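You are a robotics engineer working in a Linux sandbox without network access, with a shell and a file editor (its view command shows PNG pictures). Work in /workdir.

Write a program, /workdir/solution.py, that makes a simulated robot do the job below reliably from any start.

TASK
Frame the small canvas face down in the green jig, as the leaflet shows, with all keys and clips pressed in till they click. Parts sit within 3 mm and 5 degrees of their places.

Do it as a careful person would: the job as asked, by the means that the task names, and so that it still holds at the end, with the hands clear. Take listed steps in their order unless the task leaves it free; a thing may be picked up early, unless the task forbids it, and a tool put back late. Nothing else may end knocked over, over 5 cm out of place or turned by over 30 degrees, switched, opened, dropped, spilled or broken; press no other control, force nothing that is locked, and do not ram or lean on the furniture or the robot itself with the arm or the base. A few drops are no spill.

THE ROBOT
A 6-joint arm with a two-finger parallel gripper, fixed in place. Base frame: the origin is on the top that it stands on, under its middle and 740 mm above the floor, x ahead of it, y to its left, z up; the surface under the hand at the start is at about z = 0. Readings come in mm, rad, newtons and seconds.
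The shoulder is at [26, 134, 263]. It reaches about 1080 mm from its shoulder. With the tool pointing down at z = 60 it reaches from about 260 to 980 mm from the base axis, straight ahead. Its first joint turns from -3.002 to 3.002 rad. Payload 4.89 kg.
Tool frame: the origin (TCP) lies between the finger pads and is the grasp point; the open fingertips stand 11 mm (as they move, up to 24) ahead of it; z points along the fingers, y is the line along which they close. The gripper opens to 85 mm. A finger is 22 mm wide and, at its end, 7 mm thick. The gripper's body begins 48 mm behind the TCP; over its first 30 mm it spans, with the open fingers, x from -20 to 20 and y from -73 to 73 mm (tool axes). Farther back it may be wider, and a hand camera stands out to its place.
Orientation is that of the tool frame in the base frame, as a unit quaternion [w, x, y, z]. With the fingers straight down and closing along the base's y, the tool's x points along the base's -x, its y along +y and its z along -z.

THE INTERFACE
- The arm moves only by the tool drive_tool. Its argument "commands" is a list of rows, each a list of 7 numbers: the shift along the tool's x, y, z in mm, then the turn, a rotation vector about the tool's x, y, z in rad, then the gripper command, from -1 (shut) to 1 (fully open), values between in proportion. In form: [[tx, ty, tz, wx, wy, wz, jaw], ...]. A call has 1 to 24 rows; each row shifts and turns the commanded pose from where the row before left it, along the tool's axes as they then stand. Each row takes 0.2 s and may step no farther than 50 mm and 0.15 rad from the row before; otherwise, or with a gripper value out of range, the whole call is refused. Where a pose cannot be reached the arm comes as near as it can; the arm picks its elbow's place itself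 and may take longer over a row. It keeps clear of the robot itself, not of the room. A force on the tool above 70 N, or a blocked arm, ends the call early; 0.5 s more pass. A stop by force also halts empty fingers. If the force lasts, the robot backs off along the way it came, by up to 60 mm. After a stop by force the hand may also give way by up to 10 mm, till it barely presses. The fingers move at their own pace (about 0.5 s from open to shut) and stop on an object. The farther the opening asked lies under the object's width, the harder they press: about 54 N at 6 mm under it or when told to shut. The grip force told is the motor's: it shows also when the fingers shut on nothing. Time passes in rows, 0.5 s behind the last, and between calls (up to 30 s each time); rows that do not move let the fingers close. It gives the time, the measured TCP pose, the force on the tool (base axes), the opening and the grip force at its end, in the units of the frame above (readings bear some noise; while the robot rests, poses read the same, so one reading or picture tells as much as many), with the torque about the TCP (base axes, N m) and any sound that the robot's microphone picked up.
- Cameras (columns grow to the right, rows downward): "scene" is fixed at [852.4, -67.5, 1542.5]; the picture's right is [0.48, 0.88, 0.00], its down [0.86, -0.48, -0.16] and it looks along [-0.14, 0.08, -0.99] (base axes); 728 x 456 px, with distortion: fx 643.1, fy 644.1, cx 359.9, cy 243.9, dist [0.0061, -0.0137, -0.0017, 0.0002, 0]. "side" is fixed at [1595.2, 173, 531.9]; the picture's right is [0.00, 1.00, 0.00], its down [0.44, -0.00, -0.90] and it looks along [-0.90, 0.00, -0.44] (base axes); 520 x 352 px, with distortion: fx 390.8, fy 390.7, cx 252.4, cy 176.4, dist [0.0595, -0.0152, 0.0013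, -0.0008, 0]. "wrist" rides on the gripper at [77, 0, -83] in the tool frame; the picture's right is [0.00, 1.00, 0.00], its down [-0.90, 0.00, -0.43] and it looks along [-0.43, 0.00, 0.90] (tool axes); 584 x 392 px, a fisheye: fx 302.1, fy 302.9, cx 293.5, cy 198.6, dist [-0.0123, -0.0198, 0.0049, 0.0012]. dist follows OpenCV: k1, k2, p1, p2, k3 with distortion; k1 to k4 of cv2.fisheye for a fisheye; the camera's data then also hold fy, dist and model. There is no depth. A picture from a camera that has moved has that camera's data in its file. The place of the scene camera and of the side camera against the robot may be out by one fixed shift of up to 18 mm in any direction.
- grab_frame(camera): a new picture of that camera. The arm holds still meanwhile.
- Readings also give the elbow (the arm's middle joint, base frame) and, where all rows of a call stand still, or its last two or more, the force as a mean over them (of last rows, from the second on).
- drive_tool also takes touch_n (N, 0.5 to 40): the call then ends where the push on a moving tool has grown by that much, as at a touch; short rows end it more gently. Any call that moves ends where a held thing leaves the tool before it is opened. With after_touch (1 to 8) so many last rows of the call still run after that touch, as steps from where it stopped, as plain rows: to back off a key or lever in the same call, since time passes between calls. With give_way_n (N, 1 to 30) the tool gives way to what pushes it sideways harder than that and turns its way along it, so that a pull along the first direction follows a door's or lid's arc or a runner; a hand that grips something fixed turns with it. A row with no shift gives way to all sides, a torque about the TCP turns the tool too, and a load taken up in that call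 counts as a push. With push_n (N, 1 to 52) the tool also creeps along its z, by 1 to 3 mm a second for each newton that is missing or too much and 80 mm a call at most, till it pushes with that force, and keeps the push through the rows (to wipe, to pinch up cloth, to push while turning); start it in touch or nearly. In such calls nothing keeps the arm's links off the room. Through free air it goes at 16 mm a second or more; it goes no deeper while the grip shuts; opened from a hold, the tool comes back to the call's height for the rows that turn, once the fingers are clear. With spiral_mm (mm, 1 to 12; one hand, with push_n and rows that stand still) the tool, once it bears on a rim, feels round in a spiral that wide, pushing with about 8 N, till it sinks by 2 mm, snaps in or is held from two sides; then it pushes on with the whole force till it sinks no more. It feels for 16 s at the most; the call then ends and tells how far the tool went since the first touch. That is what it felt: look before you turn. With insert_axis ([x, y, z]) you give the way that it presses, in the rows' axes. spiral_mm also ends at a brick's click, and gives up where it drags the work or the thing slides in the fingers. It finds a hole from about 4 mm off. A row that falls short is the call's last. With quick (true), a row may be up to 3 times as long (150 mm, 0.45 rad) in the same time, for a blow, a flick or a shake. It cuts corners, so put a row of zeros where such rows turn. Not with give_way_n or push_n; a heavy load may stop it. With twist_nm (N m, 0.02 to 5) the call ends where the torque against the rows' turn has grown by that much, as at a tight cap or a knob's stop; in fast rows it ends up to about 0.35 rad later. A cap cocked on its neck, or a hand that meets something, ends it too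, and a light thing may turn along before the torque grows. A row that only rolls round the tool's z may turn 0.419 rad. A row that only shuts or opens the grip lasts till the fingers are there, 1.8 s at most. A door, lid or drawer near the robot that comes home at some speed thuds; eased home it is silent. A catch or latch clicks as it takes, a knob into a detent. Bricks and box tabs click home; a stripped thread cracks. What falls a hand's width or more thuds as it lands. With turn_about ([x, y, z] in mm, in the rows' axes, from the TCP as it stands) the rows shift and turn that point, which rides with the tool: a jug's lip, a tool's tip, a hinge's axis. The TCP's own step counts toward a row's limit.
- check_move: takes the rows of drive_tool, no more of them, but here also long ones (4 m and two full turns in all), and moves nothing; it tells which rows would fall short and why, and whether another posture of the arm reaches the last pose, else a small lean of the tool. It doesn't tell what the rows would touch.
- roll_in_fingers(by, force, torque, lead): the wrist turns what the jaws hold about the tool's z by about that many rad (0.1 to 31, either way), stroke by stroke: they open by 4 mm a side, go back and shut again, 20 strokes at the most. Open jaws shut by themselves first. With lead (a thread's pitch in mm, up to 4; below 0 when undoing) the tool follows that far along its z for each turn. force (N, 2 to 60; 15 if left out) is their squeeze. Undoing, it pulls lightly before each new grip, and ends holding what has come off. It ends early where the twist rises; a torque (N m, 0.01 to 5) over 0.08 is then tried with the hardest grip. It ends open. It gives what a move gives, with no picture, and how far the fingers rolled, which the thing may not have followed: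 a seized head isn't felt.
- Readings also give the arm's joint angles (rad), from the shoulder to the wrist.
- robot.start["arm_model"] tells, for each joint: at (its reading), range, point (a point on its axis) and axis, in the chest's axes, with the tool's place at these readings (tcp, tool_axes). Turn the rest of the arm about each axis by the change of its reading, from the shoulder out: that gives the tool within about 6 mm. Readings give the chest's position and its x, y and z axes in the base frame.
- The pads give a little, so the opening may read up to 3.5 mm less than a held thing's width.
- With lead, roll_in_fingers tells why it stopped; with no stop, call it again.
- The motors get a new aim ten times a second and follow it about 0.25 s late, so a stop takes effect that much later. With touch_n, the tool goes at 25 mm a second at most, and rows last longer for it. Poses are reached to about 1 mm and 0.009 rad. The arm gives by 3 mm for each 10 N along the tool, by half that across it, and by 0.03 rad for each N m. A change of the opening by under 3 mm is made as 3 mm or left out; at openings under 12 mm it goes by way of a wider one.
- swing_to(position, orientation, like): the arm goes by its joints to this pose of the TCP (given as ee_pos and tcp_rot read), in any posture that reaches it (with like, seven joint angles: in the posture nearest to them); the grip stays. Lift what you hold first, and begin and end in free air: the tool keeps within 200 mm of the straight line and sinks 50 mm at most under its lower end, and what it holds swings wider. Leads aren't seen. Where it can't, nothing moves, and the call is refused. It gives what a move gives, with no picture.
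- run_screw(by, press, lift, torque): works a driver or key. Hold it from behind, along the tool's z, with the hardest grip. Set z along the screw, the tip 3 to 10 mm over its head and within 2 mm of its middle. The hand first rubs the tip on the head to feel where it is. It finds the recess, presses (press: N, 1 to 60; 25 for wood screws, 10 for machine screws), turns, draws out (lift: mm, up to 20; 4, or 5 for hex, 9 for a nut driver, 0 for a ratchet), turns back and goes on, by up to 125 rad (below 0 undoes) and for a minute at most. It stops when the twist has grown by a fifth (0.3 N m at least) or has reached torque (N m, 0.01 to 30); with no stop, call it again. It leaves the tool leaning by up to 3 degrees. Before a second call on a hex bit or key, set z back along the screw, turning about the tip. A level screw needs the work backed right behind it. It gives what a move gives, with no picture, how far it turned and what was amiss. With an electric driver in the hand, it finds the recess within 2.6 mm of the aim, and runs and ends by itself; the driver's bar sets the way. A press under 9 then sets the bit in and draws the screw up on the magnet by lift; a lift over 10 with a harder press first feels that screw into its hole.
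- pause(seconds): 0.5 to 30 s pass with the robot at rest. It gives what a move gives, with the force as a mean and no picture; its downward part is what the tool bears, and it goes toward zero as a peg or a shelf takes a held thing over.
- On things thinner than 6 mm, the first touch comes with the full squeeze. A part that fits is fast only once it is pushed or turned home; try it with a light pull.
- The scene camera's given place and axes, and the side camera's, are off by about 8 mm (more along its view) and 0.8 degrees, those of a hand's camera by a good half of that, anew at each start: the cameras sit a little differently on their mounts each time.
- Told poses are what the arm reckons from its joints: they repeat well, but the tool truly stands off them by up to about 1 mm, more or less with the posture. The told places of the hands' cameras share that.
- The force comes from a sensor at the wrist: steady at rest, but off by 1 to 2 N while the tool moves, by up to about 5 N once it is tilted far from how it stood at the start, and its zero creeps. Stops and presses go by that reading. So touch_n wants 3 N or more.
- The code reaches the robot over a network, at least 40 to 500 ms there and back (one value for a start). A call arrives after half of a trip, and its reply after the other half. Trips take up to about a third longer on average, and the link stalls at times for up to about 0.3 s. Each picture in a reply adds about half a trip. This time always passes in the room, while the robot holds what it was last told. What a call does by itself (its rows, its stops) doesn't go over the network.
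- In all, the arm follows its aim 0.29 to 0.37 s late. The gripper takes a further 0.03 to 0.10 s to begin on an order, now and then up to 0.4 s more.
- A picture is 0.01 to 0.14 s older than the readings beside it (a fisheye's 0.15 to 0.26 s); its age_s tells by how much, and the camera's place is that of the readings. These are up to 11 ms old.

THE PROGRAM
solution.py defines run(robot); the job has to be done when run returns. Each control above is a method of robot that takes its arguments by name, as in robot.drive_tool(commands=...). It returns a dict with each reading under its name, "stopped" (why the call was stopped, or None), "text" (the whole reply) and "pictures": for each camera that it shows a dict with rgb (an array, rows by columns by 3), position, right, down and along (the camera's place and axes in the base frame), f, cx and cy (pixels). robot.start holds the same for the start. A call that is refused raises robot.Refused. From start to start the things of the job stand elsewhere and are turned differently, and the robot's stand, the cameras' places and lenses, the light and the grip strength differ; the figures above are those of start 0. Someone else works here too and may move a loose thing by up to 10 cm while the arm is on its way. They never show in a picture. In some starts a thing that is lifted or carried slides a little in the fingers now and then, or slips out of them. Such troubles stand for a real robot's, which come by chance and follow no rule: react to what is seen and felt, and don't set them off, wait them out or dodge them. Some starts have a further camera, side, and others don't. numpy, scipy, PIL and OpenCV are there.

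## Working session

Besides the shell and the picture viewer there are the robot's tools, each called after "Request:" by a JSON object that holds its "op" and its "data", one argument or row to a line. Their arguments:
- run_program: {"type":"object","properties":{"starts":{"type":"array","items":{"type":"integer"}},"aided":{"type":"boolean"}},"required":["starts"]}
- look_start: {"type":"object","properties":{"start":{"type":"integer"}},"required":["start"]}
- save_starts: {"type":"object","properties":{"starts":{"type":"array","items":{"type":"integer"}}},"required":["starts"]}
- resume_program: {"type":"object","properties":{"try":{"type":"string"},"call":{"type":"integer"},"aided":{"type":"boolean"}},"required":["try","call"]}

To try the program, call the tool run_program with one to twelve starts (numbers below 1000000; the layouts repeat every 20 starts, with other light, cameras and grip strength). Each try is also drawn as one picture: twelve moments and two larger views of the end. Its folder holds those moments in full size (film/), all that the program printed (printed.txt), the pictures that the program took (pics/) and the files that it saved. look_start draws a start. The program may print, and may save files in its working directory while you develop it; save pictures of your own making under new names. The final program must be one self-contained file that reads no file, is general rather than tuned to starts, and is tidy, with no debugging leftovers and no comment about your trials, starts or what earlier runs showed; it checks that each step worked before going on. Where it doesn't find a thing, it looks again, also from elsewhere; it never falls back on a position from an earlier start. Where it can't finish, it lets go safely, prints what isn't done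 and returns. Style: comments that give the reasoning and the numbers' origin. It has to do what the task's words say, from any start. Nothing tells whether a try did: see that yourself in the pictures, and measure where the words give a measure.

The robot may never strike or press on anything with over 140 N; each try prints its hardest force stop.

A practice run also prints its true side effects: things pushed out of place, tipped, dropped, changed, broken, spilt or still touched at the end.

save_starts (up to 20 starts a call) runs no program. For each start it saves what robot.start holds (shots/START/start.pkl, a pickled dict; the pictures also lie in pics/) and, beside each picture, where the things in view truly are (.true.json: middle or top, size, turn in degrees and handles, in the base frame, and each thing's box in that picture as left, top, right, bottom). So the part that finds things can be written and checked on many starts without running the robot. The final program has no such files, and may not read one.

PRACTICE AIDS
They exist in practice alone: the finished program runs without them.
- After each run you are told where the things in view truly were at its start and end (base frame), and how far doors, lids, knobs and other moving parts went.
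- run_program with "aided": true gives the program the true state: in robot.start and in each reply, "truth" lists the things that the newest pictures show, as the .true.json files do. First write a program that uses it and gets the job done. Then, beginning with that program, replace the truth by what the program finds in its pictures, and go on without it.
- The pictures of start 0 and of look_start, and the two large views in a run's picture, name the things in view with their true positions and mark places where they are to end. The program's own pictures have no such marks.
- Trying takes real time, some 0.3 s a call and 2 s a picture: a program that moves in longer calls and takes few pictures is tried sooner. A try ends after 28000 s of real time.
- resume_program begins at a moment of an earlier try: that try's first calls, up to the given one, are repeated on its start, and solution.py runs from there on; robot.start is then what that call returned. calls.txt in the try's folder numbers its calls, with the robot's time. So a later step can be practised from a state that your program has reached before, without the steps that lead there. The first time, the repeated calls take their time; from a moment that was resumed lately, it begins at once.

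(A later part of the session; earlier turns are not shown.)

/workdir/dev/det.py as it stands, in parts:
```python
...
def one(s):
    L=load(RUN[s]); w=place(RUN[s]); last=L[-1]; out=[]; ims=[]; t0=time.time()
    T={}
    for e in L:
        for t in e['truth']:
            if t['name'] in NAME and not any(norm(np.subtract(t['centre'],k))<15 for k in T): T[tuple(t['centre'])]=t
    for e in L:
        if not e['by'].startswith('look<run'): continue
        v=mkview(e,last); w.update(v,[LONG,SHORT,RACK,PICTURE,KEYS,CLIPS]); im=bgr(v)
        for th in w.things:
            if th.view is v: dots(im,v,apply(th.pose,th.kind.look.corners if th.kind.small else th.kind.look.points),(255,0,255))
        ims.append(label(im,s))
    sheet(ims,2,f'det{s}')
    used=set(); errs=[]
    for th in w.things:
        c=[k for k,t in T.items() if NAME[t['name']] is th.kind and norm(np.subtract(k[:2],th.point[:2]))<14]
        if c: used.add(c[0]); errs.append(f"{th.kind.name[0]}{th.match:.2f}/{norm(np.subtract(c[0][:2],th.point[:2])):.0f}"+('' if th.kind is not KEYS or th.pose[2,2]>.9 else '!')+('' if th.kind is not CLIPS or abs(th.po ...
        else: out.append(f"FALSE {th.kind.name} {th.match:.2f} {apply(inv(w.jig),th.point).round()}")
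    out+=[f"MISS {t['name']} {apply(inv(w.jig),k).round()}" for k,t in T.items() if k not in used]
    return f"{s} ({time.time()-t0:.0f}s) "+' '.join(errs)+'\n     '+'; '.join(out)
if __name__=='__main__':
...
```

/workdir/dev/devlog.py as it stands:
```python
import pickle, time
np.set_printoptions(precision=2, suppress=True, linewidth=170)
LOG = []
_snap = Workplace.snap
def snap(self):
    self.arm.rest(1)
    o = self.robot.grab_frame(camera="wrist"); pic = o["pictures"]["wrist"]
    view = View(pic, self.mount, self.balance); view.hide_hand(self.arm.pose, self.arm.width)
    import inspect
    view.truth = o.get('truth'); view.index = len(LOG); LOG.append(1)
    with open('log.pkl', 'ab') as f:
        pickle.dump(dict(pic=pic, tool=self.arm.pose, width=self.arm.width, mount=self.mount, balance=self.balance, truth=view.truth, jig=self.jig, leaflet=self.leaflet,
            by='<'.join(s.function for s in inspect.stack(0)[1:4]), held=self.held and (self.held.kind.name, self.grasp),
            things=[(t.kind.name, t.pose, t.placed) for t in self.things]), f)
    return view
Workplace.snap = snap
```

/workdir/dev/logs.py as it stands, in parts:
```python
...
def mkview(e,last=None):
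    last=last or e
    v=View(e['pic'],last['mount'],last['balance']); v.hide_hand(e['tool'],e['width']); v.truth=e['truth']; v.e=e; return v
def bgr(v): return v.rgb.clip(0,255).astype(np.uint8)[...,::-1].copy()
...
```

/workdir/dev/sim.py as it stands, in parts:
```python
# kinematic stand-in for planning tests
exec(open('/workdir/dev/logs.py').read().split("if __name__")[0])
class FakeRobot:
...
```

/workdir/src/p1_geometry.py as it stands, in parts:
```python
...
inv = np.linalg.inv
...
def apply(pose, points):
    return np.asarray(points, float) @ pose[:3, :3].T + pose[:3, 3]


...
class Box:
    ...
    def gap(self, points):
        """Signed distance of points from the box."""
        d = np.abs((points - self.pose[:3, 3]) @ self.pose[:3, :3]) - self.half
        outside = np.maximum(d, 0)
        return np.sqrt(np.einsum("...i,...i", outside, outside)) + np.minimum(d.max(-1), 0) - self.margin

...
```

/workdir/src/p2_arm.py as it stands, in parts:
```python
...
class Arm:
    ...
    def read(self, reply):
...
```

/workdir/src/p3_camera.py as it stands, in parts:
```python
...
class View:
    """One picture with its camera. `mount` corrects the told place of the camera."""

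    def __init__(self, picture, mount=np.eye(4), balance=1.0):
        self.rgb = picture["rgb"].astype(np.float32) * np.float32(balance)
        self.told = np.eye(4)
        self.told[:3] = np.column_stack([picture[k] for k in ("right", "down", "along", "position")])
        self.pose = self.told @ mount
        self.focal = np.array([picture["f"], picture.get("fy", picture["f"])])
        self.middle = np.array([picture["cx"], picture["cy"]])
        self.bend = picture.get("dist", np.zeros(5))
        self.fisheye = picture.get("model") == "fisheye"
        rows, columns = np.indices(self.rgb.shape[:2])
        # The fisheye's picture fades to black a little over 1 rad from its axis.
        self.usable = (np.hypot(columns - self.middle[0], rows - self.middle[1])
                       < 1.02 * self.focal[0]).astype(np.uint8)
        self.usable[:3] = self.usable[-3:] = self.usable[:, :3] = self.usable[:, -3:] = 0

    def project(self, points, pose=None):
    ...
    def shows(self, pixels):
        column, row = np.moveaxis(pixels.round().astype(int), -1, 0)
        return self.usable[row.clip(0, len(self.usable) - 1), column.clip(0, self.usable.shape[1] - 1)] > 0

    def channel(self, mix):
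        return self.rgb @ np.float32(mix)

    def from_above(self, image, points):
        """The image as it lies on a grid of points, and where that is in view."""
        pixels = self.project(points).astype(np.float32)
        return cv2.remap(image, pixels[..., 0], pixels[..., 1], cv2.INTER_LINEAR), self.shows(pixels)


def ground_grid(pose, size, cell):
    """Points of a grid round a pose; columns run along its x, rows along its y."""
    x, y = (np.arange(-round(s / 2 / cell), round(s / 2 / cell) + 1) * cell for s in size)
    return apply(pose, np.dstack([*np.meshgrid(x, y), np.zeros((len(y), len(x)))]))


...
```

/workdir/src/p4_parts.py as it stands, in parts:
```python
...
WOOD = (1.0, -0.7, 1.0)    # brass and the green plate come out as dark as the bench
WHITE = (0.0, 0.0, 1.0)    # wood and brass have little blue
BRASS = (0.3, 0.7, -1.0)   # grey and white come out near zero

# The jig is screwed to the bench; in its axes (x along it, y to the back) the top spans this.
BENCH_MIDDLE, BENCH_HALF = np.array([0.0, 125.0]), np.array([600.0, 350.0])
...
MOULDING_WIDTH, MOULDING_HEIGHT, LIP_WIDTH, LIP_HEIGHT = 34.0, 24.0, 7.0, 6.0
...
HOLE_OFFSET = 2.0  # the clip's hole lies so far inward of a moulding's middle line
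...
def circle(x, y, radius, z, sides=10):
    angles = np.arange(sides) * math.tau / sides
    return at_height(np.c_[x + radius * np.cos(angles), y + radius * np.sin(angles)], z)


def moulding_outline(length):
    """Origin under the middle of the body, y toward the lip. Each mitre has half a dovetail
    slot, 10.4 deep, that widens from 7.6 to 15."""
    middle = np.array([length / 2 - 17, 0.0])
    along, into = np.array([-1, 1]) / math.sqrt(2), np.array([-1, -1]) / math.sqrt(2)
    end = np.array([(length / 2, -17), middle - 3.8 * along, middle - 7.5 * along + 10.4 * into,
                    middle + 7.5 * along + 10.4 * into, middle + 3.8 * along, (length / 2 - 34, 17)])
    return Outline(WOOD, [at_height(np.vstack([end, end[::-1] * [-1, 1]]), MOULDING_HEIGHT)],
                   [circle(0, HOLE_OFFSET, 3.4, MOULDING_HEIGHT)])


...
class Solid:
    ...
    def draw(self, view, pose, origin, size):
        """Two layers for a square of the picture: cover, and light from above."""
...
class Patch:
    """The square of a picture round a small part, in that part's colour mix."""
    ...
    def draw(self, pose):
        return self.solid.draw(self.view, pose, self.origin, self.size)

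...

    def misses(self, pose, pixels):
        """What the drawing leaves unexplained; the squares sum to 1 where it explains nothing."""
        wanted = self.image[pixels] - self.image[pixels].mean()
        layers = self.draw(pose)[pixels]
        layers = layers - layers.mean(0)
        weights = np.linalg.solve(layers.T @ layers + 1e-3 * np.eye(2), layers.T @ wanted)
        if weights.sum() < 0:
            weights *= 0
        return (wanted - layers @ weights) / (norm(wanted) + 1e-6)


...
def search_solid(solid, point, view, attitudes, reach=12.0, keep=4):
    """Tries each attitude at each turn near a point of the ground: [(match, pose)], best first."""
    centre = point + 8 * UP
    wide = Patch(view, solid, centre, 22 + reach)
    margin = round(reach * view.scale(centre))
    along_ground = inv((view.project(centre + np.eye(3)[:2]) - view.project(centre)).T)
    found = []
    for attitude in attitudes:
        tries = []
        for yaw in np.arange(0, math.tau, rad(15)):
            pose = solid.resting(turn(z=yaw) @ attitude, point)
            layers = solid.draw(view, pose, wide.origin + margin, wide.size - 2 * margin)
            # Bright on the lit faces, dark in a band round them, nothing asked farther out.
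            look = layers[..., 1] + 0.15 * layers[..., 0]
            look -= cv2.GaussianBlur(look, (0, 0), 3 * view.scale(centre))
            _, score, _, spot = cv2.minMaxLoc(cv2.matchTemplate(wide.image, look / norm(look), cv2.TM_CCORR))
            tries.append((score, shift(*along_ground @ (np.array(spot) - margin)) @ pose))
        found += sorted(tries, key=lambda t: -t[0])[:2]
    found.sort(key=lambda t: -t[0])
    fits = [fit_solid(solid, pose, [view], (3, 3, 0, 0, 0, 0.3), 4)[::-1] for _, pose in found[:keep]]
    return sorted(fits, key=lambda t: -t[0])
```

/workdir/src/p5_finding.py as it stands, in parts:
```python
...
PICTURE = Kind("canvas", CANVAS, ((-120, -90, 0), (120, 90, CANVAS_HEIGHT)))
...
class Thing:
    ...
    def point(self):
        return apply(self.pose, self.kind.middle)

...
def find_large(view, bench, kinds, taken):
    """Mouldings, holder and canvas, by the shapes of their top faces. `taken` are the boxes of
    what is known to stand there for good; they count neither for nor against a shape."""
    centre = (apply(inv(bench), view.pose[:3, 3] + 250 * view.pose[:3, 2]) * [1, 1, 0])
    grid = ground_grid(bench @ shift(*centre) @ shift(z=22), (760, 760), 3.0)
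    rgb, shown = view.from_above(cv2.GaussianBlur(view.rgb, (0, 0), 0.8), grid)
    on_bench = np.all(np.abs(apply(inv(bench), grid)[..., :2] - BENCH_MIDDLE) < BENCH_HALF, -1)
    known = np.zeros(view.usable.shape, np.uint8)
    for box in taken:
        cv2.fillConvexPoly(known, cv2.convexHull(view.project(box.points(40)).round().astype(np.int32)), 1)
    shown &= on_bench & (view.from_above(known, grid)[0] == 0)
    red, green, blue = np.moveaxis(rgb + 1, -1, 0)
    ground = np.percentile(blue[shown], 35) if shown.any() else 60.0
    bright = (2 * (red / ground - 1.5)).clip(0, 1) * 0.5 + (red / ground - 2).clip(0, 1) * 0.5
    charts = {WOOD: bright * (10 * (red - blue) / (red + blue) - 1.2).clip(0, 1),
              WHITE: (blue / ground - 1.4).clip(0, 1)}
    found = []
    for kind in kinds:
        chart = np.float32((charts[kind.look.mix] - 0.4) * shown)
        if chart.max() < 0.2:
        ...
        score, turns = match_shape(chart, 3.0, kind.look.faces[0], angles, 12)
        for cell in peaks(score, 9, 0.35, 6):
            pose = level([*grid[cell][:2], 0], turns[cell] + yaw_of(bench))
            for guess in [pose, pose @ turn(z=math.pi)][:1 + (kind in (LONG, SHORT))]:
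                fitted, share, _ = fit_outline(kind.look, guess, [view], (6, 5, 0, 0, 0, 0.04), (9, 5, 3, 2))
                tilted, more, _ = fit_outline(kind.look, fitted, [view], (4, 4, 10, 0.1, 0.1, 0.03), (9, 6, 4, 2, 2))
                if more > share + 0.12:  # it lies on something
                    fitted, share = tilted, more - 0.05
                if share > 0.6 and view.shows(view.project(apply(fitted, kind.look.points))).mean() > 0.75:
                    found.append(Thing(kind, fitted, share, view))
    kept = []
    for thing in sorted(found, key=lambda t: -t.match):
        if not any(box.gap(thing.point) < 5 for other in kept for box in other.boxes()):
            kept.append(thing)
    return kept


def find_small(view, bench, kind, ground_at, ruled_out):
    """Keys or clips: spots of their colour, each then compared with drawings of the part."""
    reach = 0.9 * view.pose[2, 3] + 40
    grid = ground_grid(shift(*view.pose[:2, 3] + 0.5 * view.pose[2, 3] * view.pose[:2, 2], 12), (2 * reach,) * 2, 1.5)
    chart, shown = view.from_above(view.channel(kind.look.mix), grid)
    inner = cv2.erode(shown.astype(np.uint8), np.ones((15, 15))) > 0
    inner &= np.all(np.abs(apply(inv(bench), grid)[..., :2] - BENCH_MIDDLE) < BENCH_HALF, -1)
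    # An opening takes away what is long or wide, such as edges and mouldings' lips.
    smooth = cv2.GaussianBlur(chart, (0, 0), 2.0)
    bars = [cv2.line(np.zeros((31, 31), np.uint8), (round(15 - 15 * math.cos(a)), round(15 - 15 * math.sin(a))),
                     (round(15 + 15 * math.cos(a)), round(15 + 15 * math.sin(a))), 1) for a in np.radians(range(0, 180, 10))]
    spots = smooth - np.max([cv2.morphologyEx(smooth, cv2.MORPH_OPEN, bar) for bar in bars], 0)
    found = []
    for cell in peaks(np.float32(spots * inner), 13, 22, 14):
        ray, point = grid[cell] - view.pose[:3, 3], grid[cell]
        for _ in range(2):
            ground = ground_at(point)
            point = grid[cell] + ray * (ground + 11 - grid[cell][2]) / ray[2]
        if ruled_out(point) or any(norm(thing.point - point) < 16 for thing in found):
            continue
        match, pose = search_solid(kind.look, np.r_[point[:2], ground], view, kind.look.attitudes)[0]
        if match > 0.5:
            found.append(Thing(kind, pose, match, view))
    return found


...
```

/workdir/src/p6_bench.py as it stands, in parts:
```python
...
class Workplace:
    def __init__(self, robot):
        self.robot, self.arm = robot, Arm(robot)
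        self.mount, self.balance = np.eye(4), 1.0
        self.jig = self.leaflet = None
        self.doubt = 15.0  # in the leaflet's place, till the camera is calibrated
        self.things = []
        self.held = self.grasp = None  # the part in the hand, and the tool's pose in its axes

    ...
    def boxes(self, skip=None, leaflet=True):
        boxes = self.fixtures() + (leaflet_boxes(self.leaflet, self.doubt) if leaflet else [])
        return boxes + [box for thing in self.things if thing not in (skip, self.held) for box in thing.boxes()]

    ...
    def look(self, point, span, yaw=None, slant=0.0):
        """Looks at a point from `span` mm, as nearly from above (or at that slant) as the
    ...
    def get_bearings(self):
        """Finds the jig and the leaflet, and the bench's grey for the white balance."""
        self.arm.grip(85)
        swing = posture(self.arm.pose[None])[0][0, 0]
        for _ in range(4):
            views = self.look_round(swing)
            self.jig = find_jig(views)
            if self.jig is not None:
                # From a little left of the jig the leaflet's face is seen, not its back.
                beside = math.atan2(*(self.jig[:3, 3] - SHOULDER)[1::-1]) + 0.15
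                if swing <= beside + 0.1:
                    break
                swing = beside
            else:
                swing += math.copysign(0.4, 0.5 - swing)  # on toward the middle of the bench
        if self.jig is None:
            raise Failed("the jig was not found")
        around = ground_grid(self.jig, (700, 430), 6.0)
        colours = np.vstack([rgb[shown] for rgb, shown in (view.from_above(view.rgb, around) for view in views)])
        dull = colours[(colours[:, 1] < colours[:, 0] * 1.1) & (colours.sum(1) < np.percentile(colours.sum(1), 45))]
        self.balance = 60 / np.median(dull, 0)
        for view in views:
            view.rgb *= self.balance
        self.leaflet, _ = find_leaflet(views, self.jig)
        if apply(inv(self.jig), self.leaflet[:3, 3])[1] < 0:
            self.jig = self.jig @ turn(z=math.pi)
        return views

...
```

```bash
cd /workdir && python3 - <<'EOF'
s=open('src/p6_bench.py').read()
old=s[s.index("        around = ground_grid(self.jig"):s.index("        for view in views:\n            view.rgb *= self.balance")]
s=s.replace(old,'''        around = ground_grid(self.jig, (700, 430), 6.0)
        greys = [grey[shown] for grey, shown in (view.from_above(view.channel((0, 1, 0)), around) for view in views)]
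        self.gain = BENCH_GREY / np.percentile(np.concatenate(greys), 20)
''').replace("self.balance","self.gain").replace("and the bench's grey for the white balance","and scales brightness by the bench's grey")
open('src/p6_bench.py','w').write(s)
s=open('src/p3_camera.py').read()
s=s.replace("balance=1.0","gain=1.0").replace("np.float32(balance)","np.float32(gain)")
open('src/p3_camera.py','w').write(s)
s=open('src/p4_parts.py').read()
s=s.replace("BRASS = (0.3, 0.7, -1.0)   # grey and white come out near zero\n","BRASS = (0.3, 0.7, -1.0)   # grey and white come out near zero\nBENCH_GREY = 60.0          # pictures are scaled so that the bench is this bright\n")
s=s.replace("[circle(0, HOLE_OFFSET, 3.4, MOULDING_HEIGHT)])","[circle(0, HOLE_OFFSET, 3.4, MOULDING_HEIGHT)], spacing=20)")
s=s.replace('''    def misses(self, pose, pixels):
        """What the drawing''','''    def colour(self, pose):
        """Mean colour of the brighter third of what the part covers."""
        row, column = np.nonzero((self.draw(pose)[..., 0] > 0.6) & self.usable)
        colours = self.view.rgb[row + int(self.origin[1]), column + int(self.origin[0])]
        return colours[np.argsort(-colours[:, 1])[:1 + len(colours) // 3]].mean(0) if len(colours) else np.ones(3)

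    def misses(self, pose, pixels):
        """What the drawing''')
open('src/p4_parts.py','w').write(s)
s=open('src/p5_finding.py').read()
old=s[s.index("    red, green, blue = np.moveaxis(rgb + 1"):s.index("    found = []\n    for kind in kinds:")]
s=s.replace(old,'''    # Wood is 2 to 3 times as bright as the bench, with at least 1.35 times as much red as blue.
    red, _, blue = np.moveaxis(rgb + 1, -1, 0)
    charts = {WOOD: (red / BENCH_GREY - 1.3).clip(0, 1) * (6 * (red / blue - 1.15)).clip(0, 1),
              WHITE: (1.5 * (blue / BENCH_GREY - 1.2)).clip(0, 1)}
''')
s=s.replace("(760, 760), 3.0","(840, 840), 3.0").replace("view.pose[:3, 3] + 250 * view.pose[:3, 2]","view.pose[:3, 3] + view.pose[2, 3] * view.pose[:3, 2]")
s=s.replace("if share > 0.6 and view.shows(view.project(apply(fitted, kind.look.points))).mean() > 0.75:","if share > 0.68 and view.shows(view.project(apply(fitted, kind.look.points))).mean() > 0.65:")
s=s.replace('''        if not any(box.gap(thing.point) < 5 for other in kept for box in other.boxes()):
            kept.append(thing)''','''        # Only a moulding that lies across another can share its ground.
        if not any(box.gap(np.r_[thing.point[:2], other.point[2]]) < 5
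                   and (abs(thing.pose[:3, 0] @ other.pose[:3, 0]) > 0.97 or other.kind is PICTURE)
                   for other in kept for box in other.boxes()):
            kept.append(thing)''')
s=s.replace('''        if match > 0.5:
            found.append(Thing(kind, pose, match, view))''','''        if match > 0.5:
            found.append(Thing(kind, pose, match, view))
            found[-1].colour = Patch(view, kind.look, apply(pose, kind.middle), 22).colour(pose)''')
open('src/p5_finding.py','w').write(s)
s=open('dev/logs.py').read()
s=s.replace("v=View(e['pic'],last['mount'],last['balance'])","v=View(e['pic'],last['mount'],np.ravel(last['balance'])[-2:][0])")
open('dev/logs.py','w').write(s)
s=open('dev/devlog.py').read().replace("self.balance","self.gain"); open('dev/devlog.py','w').write(s)
s=open('dev/det.py').read()
s=s.replace("""        else: out.append(f"FALSE {th.kind.name} {th.match:.2f} {apply(inv(w.jig),th.point).round()}")""","""        else: out.append(f"FALSE {th.kind.name} {th.match:.2f} {apply(inv(w.jig),th.point).round()}")
        if hasattr(th,'colour'): open('/tmp/col.txt','a').write(f"{th.kind.name} {bool(c)} {th.match:.2f} {th.colour[0]} {th.colour[1]} {th.colour[2]}\\n")""")
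s=s.replace("""if c: used.add(c[0]); errs.append(""","""if c: used.add(c[0]); (th.match<.9) and errs.append(""").replace("out.append(f\"FALSE","th.kind.small or out.append(f\"FALSE").replace("Pool(8)","Pool(2)").replace("'\\n     '","' | '")
open('dev/det.py','w').write(s)
EOF
rm -f /tmp/col.txt; export OMP_NUM_THREADS=1 OPENBLAS_NUM_THREADS=1; time python3 dev/det.py; python3 - <<'EOF'
import numpy as np
R=[l.split() for l in open('/tmp/col.txt')]
for k in ('key','clip'):
  for t in ('True','False'):
    A=np.array([[float(x) for x in r[2:]] for r in R if r[0]==k and r[1]==t]); m,r,g,b=A.T
    F=np.c_[m,g,r/b,(g-b)/(r-b+1e-3)].round(2)
    if t=='True': print(k,t,len(A),np.percentile(F,[0,5,50,95,100],axis=0).round(2).tolist())
    else: print(k,t,F[F[:,0]>.62][np.argsort(-F[F[:,0]>.62,0])].tolist())
EOF
```

```text
0 (5s)  | MISS long frame moulding [-242.   50.   12.]; MISS short frame moulding [-384.   39.   12.]; MISS long frame moulding [-322.  -24.   12.]; MISS short frame moulding [-494.  -26.   12.]
1 (5s) s0.87/2 l0.83/2 | FALSE long moulding 0.78 [-490.   -0.   12.]; MISS short frame moulding [-483.  -30.   12.]
2 (5s)  | MISS short frame moulding [-402.    8.   12.]; MISS long frame moulding [-315.   48.   12.]; MISS short frame moulding [-499.  -60.   12.]
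3 (4s)  | MISS long frame moulding [-222.   -5.   12.]; MISS short frame moulding [-400.  -55.   12.]; MISS long frame moulding [-319.   19.   12.]; MISS short frame moulding [-509.  -41.   12.]
4 (5s)  | MISS long frame moulding [-219.   64.   12.]; MISS short frame moulding [-393.   33.   12.]; MISS long frame moulding [-307.   43.   12.]; MISS short frame moulding [-508.  -58.   12.]
5 (6s) k0.75/4! s0.87/1 l0.85/1 | MISS short frame moulding [-509.   31.   12.]
6 (5s) c0.89/1 s0.87/1 l0.85/1 | 
7 (6s) c0.76/5! s0.87/0 l0.85/1 | FALSE long moulding 0.74 [-512.  -62.   12.]; MISS short frame moulding [-504.  -34.   12.]
8 (6s) l0.86/0 | 
9 (6s) c0.90/0 l0.83/1 | MISS short frame moulding [-457.  -47.   12.]
10 (6s) l0.85/1 | MISS long frame moulding [-70. 203.  12.]; MISS short frame moulding [-478.  -35.   12.]
12 (5s) c0.70/2 l0.86/1 | MISS short frame moulding [-467.  -73.   12.]
13 (7s) l0.85/1 s0.81/1 | MISS short frame moulding [-492.  -30.   12.]
14 (7s)  | MISS short frame moulding [-477.  -60.   12.]
15 (7s) l0.77/1 | 
16 (5s) c0.84/11! s0.87/0 l0.85/1 | MISS short frame moulding [-511.  -25.   12.]
17 (8s) l0.88/1 | 
18 (5s) l0.82/1 | MISS dovetail key [174. 282.   8.]
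19 (8s) l0.83/2 | MISS short frame moulding [-510.  -51.   12.]
key True 76 [[0.75, 139.58, 0.99, -3.02], [0.97, 145.76, 1.02, 0.38], [0.98, 181.74, 1.06, 0.55], [0.99, 214.83, 1.11, 0.93], [0.99, 218.34, 1.13, 3.9]]
key False [[0.97, 140.29, 1.31, 0.36], [0.95, 111.5, 1.06, 0.16], [0.92, 139.9, 0.96, 1.0], [0.88, 143.77, 0.84, 0.57], [0.87, 135.16, 1.55, 0.43], [0.86, 112.42, 0.95, 1.03], [0.85, 124.4, 0.9, 0.51], [0.81, 150.68, 0.93, 0.71], [0.78, 166.81, 1.59, 0.46], [0.77, 133.5, 0.91, 0.64], [0.75, 129.8, 0.93, 0.66], [0.74, 123.78, 0.92, 0.63], [0.74, 123.43, 0.98, 1.03], [0.72, 124.13, 1.1, 0.4], [0.71, 162.25, 1.54, 0.46], [0.71, 147.7, 1.44, 0.4], [0.71, 122.39, 1.11, 0.4], [0.7, 109.6, 1.22, 0.44], [0.69, 119.43, 1.16, 0.44], [0.69, 96.57, 1.1, 0.55], [0.65, 118.82, 1.04, 0.04], [0.65, 120.61, 1.06, 0.68], [0.65, 161.43, 1.55, 0.45], [0.64, 124.76, 1.05, 0.34], [0.63, 119.77, 1.1, 0.49]]
clip True 76 [[0.7, 86.11, 1.32, 0.49], [0.9, 106.74, 1.49, 0.51], [0.97, 133.08, 1.85, 0.57], [0.98, 164.96, 2.52, 0.61], [0.99, 175.81, 3.63, 0.87]]
clip False [[0.84, 81.61, 1.64, 0.57], [0.83, 86.77, 1.65, 0.63], [0.8, 92.22, 1.69, 0.64], [0.8, 93.18, 2.01, 0.59], [0.8, 79.68, 2.07, 0.64], [0.79, 98.29, 1.76, 0.68], [0.78, 56.48, 3.02, 0.08], [0.77, 88.46, 2.26, 0.63], [0.75, 56.33, 3.27, 0.08], [0.74, 131.48, 1.61, 0.43], [0.73, 66.81, 2.85, 0.1], [0.7, 49.15, 2.78, 0.14], [0.69, 50.15, 3.58, 0.09], [0.69, 56.78, 3.19, 0.09], [0.65, 70.98, 2.21, 0.09]]
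real	0m59.571s
user	1m50.185s
sys	0m1.249s
```

```bash
cd /workdir && for f in dev/ex5.py dev/ex6.py dev/ex7.py dev/ex8.py dev/ex9.py; do echo "### $f"; cat $f; done; cat runs/009_start5/printed.txt | cut -c1-220 | head -30; cat runs/010_start5/printed.txt | cut -c1-250 | head -40
```

```text
### dev/ex5.py
def run(robot):
    a = Arm(robot)
    a.go([*a.cp[:2], 380]); a.go([575, 150, 380]); a.go([575, 150, 330])
    T = truth(a, 'moulding')
    T = sorted(T, key=lambda t: (t['name'], -t['centre'][1]))
    for t, ta, off in ((T[0], JA + math.pi, 125), (T[1], JA, 125), (T[2], JA + math.pi / 2, 155), (T[3], JA - math.pi / 2, 155)):
        inw = U(ta + math.pi / 2); al = U(ta)
        g = JC - (off - 17) * inw
        for attempt in range(3):
            ya = rad(t['yaw']); c = np.array(t['centre'], float) - 3.5 * U(ya + math.pi / 2)
            sh = 0 if off == 125 else 30 * np.sign(U(ya) @ (c - [60, 0, 0]))
            c = c + sh * U(ya)
            k = best_k(ya, c, ta, g)
            a.grip(48); fly(a, c, ya + k, z=90)
            t2 = truth(a, t['name'], t['centre'], 'wrist')
            if t2['centre'] == t['centre']: break
            t = t2; print('moved')
        print(robot.check_move(commands=[[0, 0, 58, 0, 0, 0, 1]])['text'])
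        a.go([*c[:2], 55]); a.go([*c[:2], 10 + 23], touch_n=5, step=3); a.say('down')
        a.grip(0); a.say('gripped')
        a.go([*c[:2], 90]); a.say('lifted')
        g = g + sh * al; g[2] = 45
        fly(a, g, ta + k, z=90); R = down(ta + k)
        if off == 125:
            tilt = Rot.from_rotvec(inw * rad(3.5)).as_matrix()
            a.go(g + 2 * inw - 3 * al + [0, 0, 35], tilt @ R)
            a.go(g + 2 * inw - 3 * al + [0, 0, 13], tilt @ R, touch_n=4, step=3); a.say('tilted')
            a.go(g + 2 * inw + 2.5 * al + [0, 0, 13], tilt @ R, step=1); a.say('preload')
            a.go(g + 2 * inw + 1.4 * al + [0, 0, 1], R, step=2); a.say('level')
            a.go(g - 1.2 * inw + [0, 0, 0.5], R, step=1); a.say('out')
            a.go(g - 0.5 * inw + [0, 0, 0], R, step=1); a.say('out')
        else:
            a.go(g - 3 * inw + [0, 0, 28], R)
            a.go(g - 3 * inw + [0, 0, 13], R, touch_n=4, step=3); a.say('between')
            a.go(g + 0.8 * inw + [0, 0, 13], R, step=1); a.say('preload')
            a.go(g + 0.8 * inw + [0, 0, 0], R, step=2, touch_n=12); a.say('down')
            a.go(g, R, step=2); a.say('relax')
        a.grip(46); a.say('open'); a.go([*a.cp[:2], 90])
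    R = down(JA, rad(-20)); a.go(cam_at(JC, R, 300), R); o = a.shot('frame')
    print([brief(t) for t in o['truth'] if 'mould' in t['name']])
    for su, sv in ((1, 1), (1, -1), (-1, -1), (-1, 1)):
        c = JC + U(JA) * su * 138 + U(JA + math.pi / 2) * sv * 108 + [0, 0, 36]
        R = down(0, rad(-15)); a.go(cam_at(c, R, 150), R); a.shot('corner')
    a.go([600, 110, 120], down(0))
### dev/ex6.py
def run(robot):
    a = Arm(robot); a.jaw = 46 / 42.5 - 1
    t = truth(a, 'long', [473, -95]); ta, off = JA, 125
    inw = U(ta + math.pi / 2); al = U(ta); g = JC - (off - 17) * inw; g[2] = 45
    ya = rad(t['yaw']); c = np.array(t['centre'], float) - 3.5 * U(ya + math.pi / 2)
    k = best_k(ya, c, ta, g)
    a.grip(48); fly(a, c, ya + k, z=90)
    a.go([*c[:2], 55]); a.go([*c[:2], 10 + 23], touch_n=5, step=3); a.say('down')
    a.grip(0); a.go([*c[:2], 90]); fly(a, g, ta + k, z=90); R = down(ta + k); a.shot('held')
    a.go(g - 3 * inw + [0, 0, 28], R)
    a.go(g - 3 * inw + [0, 0, 13], R, touch_n=4, step=3); a.say('between')
    a.go(g + 0.8 * inw + [0, 0, 13], R, step=1); a.say('preload')
    a.go(g + 0.8 * inw + [0, 0, 0], R, step=2, touch_n=12); a.say('down')
    a.go(g, R, step=2); a.say('relax')
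    a.grip(46); a.say('open'); a.go([*a.cp[:2], 90])
    for y in (-90, 0, 90, 160):
        R = down(rad(y), rad(-20)); a.go(cam_at(JC, R, 290), R); still(a); o = a.shot('frame')
    print([brief(t) for t in o['truth'] if 'mould' in t['name']])
    a.go([600, 110, 120], down(0))
    for su, sv in ((1, 1), (1, -1), (-1, -1), (-1, 1)):
        c = JC + U(JA) * su * 138 + U(JA + math.pi / 2) * sv * 108 + [0, 0, 36]
        R = down(0, rad(-15)); a.go(cam_at(c, R, 150), R); still(a); a.shot('corner')
    a.go([600, 110, 120], down(0))
### dev/ex7.py
def run(robot):
    a = Arm(robot); a.jaw = 46 / 42.5 - 1
    S = [([770.8, 131.3], 90, 0.0), ([618.4, 284.8], 180, 1.2), ([575.4, -64.0], 180, 0.0)]
    for near, (s, sa, off) in zip(([715, 293], [694, 334], [494, 330]), S):
        t = truth(a, 'key', near); c = np.array(t['centre'], float); ya = rad(t['yaw'] + 135); ta = rad(sa + 90)
        s = np.array([*s, 36.]) + off * U(ta + .6)
        k = best_k(ya, c, ta, s)
        a.grip(32); fly(a, c, ya + k, z=70); still(a); a.shot('key')
        exact(a, [*c[:2], 9 + 24], a.cR); a.grip(0); a.say('gripped')
        a.go([*c[:2], 85]); fly(a, s, ta + k, z=85)
        exact(a, [*s[:2], 36 + 33 + 4], a.cR); still(a); o = a.shot('held'); print([brief(x) for x in o['truth'] if 'key' in x['name'] and x['centre'][2] > 20])
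        a.go([*a.cp[:2], 36 + 24 + 1], touch_n=4, step=1.5); a.say('in')
        if a.p[2] > 66:
            still(a, push_n=10, spiral_mm=2.5); a.say('spiral')
        a.grip(30); a.go([*a.cp[:2], 80]); o = a.shot('loose'); print([brief(x) for x in o['truth'] if 'key' in x['name'] and x['centre'][2] > 20])
        a.grip(0)
        a.go([*s[:2], 50], touch_n=4, step=2); a.say('touch')
        for f in (10, 20, 35, 50):
            still(a, 3, push_n=f)
        a.go([*a.cp[:2], 85]); a.grip(32); o = a.shot('done'); print([brief(x) for x in o['truth'] if 'key' in x['name'] and x['centre'][2] > 20])
### dev/ex8.py
def run(robot):
    a=Arm(robot)
    L=level([279,229,0],rad(54))@shift(0,-96.5,0)
    a.move(moved(a.aim,np.r_[a.aim[:2,3],400]))
    board=L@turn(x=math.atan2(265,137))   # y up the board, z out of its face
    G=min((board@shift(100,298-25+24,-2)@turn(x=math.pi/2)@turn(z=k) for k in (0,math.pi)),key=lambda G:abs(posture(G[None])[0][0,5])); print(posture(G[None])[0])
    fly(a,G@shift(z=-100),380); a.grip(40); shot(a,'hover'); a.move(G@shift(z=-45)); shot(a,'hover')
    print(a.move(G,4,touch_n=4)); say(a,'on'); shot(a,'on')
    a.grip(0); say(a,'grip'); shot(a,'gripped'); print(truth(a,'leaf'))
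    L1=level([337,370,0],rad(45))@shift(0,-96.5,0); D=L1@inv(L); G0=a.aim
    P=line(G0,D@G0,10,.02)
    for c in np.array_split(P,4): a.follow(c); say(a,'slide')
    a.grip(40); say(a,'open'); shot(a,'open'); print(truth(a,'leaf'))
    a.grip(0); a.move(G0,10,.02); say(a,'back'); a.grip(40); a.move(a.aim@shift(z=-60),10); shot(a,'off'); print(truth(a,'leaf'))
    fly(a,hand_pose([600,300,380],0),380)
### dev/ex9.py
import re
def run(robot):
    a=Arm(robot); out=[]
    f0=math.atan2(a.aim[1,3],a.aim[0,3]-60)
    P=lambda f,r,z:[60+r*math.cos(f),r*math.sin(f),z]
    for f in np.radians([-75,-60,-45,-30,-15,0,20,45,70,100]):
        s=''
        for z,dy in ((35,0),(35,90),(35,-90),(35,140),(80,0),(200,0),(300,0),(400,0)):
            W=[hand_pose(P(f0,550,380),f0)]+[hand_pose(P(g,550,380),g) for g in np.linspace(f0,f,4)[1:]]+[hand_pose(P(f,550,z),f+rad(dy)-.3),hand_pose(P(f,180,z),f+rad(dy)-.3)]
            t=robot.check_move(commands=a.rows(np.array(W)))['text']
            m=re.search(r'row (\d+): ([^;]*); short by ([\d.]+)',t)
            s+=' | %d %d: '%(z,dy)+('ok' if not m else '%s %s %d'%(m[1],m[2][-8:],180+float(m[3])))
            if m: out.append((f,z,dy,m[1],m[2],180+float(m[3])))
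        print(round(math.degrees(f)),s)
    print({o[4] for o in out})
    pickle.dump(out,open('keep.pkl','wb'))
down p [471.2 -98.5  32.5] err [-0.05 -0.47 -0.5 ] [ 2.31 -6.83 -1.62] F [0.1, -0.3, 1.2] [0.05, 0.03, 0.0] w 48.8 0.0 []
between p [675.8  30.5  58.6] err [-0.21 -0.85  0.6 ] [ 9.69 -2.48  2.23] F [-0.3, 0.0, -0.6] [-0.03, -0.05, 0.01] w 34.0 55.9 []
preload p [673.2  32.9  58.3] err [-0.12 -1.13  0.3 ] [ 9.69 -2.48  0.38] F [1.1, 0.2, -1.2] [-0.03, 0.04, 0.08] w 34.0 54.5 []
STOP stopped in row 7: the force on the tool changed by as much as was aske
down p [673.9  33.9  49.4] err [ 0.58 -0.13  0.  ] [11.4   9.06  0.38] F [1.3, 1.2, 0.5] [-0.09, -0.01, 0.1] w 34.0 55.4 []
relax p [673.9  33.1  45.8] err [ 0.02 -0.37  0.8 ] [  2.75 -11.85   0.38] F [-0.3, 3.3, 2.7] [0.14, -0.19, -0.12] w 34.0 55.6 []
open p [673.8  33.   45.4] err [-0.08 -0.47  0.4 ] [  3.51 -13.69   0.38] F [1.0, 0.4, 0.4] [-0.07, 0.13, -0.01] w 46.0 0.2 []
[('long f', [524.0, 184.0, 24.0], -135.0, 0, [12.0, 36.0]), ('short ', [692.0, 205.0, 24.0], 135.0, 0, [12.0, 36.0]), ('long f', [671.0, 35.0, 24.0], 45.0, 0, [12.0, 36.0]), ('short ', [502.0, 15.0, 24.0], -45.0, 0, [12.
gripped p [714.8 293.1  33.3] err [-0.44  0.18  0.7 ] [-1.04 -7.93 -1.19] F [0.5, 0.3, 1.0] [-0.03, 0.1, 0.0] w 20.0 56.1 []
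[('doveta', [771.0, 131.0, 48.0], 45.0, 0, [40.0, 56.0])]
in p [770.8 131.3  61.8] err [0.  0.  0.8] [ 2. -6.  4.] F [0.2, 0.2, 0.8] [-0.03, 0.05, 0.01] w 20.0 55.7 []
[('doveta', [771.0, 130.0, 29.0], 45.0, 0, [21.0, 37.0])]
STOP stopped in row 12: the force on the tool changed by as much as was ask
touch p [770.4 131.4  60.9] err [-0.4  0.1  0. ] [ 2. -6.  4.] F [-0.3, 0.5, 1.6] [-0.09, -0.05, -0.01] w 0.0 45.2 []
{'stopped': None, 'ee_pos': [770.5, 131.4, 60.6], 'wrist_force': [-3.2, 0.2, 9.6], 'mean force': [-2.84, 0.24, 8.31], 'gripper_width': 0.0}
{'stopped': None, 'ee_pos': [770.6, 131.4, 59.9], 'wrist_force': [-7.1, -0.2, 19.7], 'mean force': [-6.47, -0.22, 17.33], 'gripper_width': 0.0, 'heard': 'snap'}
{'stopped': None, 'ee_pos': [770.6, 131.4, 59.9], 'wrist_force': [-13.5, -0.8, 35.6], 'mean force': [-11.98, -0.67, 31.62], 'gripper_width': 0.0}
{'stopped': None, 'ee_pos': [770.6, 131.4, 59.9], 'wrist_force': [-18.6, -0.9, 50.7], 'mean force': [-17.7, -1.01, 47.01], 'gripper_width': 0.0}
[('doveta', [771.0, 130.0, 28.0], 45.0, 0, [20.0, 36.0])]
STOP stopped in row 1: the force on the tool passed its limit at 70 N (the 
gripped p [693.7 334.5  33.3] err [ 0.14  0.3  -0.34] [-1.42  1.41 -0.  ] F [-0.4, -0.6, -0.4] [0.04, -0.04, -0.01] w 20.0 56.1 []
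[('doveta', [771.0, 131.0, 28.0], 45.0, 0, [20.0, 36.0]), ('doveta', [620.0, 284.0, 47.0], 135.0, 0, [39.0, 55.0])]
in p [618.5 283.7  60.3] err [ 0.13  0.26 -0.7 ] [-0.    2.83 -2.83] F [0.1, 0.0, 0.4] [-0.02, 0.02, -0.01] w 20.0 55.8 []
[('doveta', [771.0, 131.0, 28.0], 45.0, 0, [20.0, 36.0]), ('doveta', [619.0, 284.0, 29.0], 135.0, 0, [21.0, 37.0])]
STOP stopped in row 12: the force on the tool changed by as much as was ask
touch p [618.6 284.1  61. ] err [-0.22  0.43  0.  ] [-0.    2.83 -2.83] F [-0.2, -0.4, 1.8] [0.06, -0.06, -0.02] w 0.0 45.8 []
{'stopped': None, 'ee_pos': [618.9, 284.2, 60.6], 'wrist_force': [-2.6, -1.4, 10.1], 'mean force': [-1.86, -0.99, 8.14], 'gripper_width': 0.0, 'stops so far': '1, the hardest at 70 N'}
{'stopped': None, 'ee_pos': [618.9, 284.1, 60.0], 'wrist_force': [-4.9, 0.7, 18.0], 'mean force': [-4.57, -0.1, 16.31], 'gripper_width': 0.0, 'heard': 'snap', 'stops so far': '1, the hardest at 70 N'}
{'stopped': None, 'ee_pos': [618.9, 284.1, 60.0], 'wrist_force': [-10.4, -1.2, 36.2], 'mean force': [-9.37, -0.81, 31.65], 'gripper_width': 0.0, 'stops so far': '1, the hardest at 70 N'}
{'stopped': None, 'ee_pos': [618.9, 284.1, 59.9], 'wrist_force': [-15.1, -2.7, 50.4], 'mean force': [-14.15, -2.39, 47.02], 'gripper_width': 0.0, 'stops so far': '1, the hardest at 70 N'}
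[('doveta', [771.0, 131.0, 28.0], 45.0, 0, [20.0, 36.0]), ('doveta', [619.0, 284.0, 28.0], 135.0, 0, [20.0, 36.0])]
gripped p [494.2 329.7  32.9] err [ -0.28  -0.94 -20.5 ] [-1.69  1.07  1.6 ] F [0.2, 0.1, 1.0] [-0.06, 0.02, -0.01] w 20.0 55.2 []
STOP stopped in row 12: the force on the tool passed its limit at 86 N (the
[('doveta', [772.0, 131.0, 28.0], 45.0, 0, [20.0, 36.0])]
in p [575.9 -63.6  60.5] err [ 1.14  1.6  -0.5 ] [-1.41  1.41 -5.66] F [-0.6, 0.3, 1.1] [-0.06, -0.1, 0.01] w 0.0 41.8 []
[('doveta', [772.0, 131.0, 28.0], 45.0, 0, [20.0, 36.0])]
STOP stopped in row 13: the force on the tool changed by as much as was ask
touch p [575.8 -62.9  60. ] err [0.61 1.5  0.07] [-1.41  1.41 -5.66] F [-0.8, -0.1, 1.5] [0.0, -0.06, 0.01] w 0.0 44.5 []
{'stopped': None, 'ee_pos': [575.8, -62.8, 59.9], 'wrist_force': [-2.7, 0.9, 9.4], 'mean force': [-2.42, 0.71, 8.47], 'gripper_width': 0.0, 'stops so far': '2, the hardest at 86 N'}
{'stopped': None, 'ee_pos': [575.8, -62.8, 59.9], 'wrist_force': [-5.7, 1.7, 19.9], 'mean force': [-5.04, 1.62, 17.83], 'gripper_width': 0.0, 'stops so far': '2, the hardest at 86 N'}
{'stopped': None, 'ee_pos': [575.8, -62.8, 59.8], 'wrist_force': [-10.1, 3.3, 35.8], 'mean force': [-9.11, 3.04, 32.43], 'gripper_width': 0.0, 'stops so far': '2, the hardest at 86 N'}
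{'stopped': None, 'ee_pos': [575.8, -62.8, 59.8], 'wrist_force': [-13.3, 4.6, 49.1], 'mean force': [-12.8, 4.32, 46.38], 'gripper_width': 0.0, 'stops so far': '2, the hardest at 86 N'}
[('doveta', [772.0, 131.0, 28.0], 45.0, 0, [20.0, 36.0])]
```

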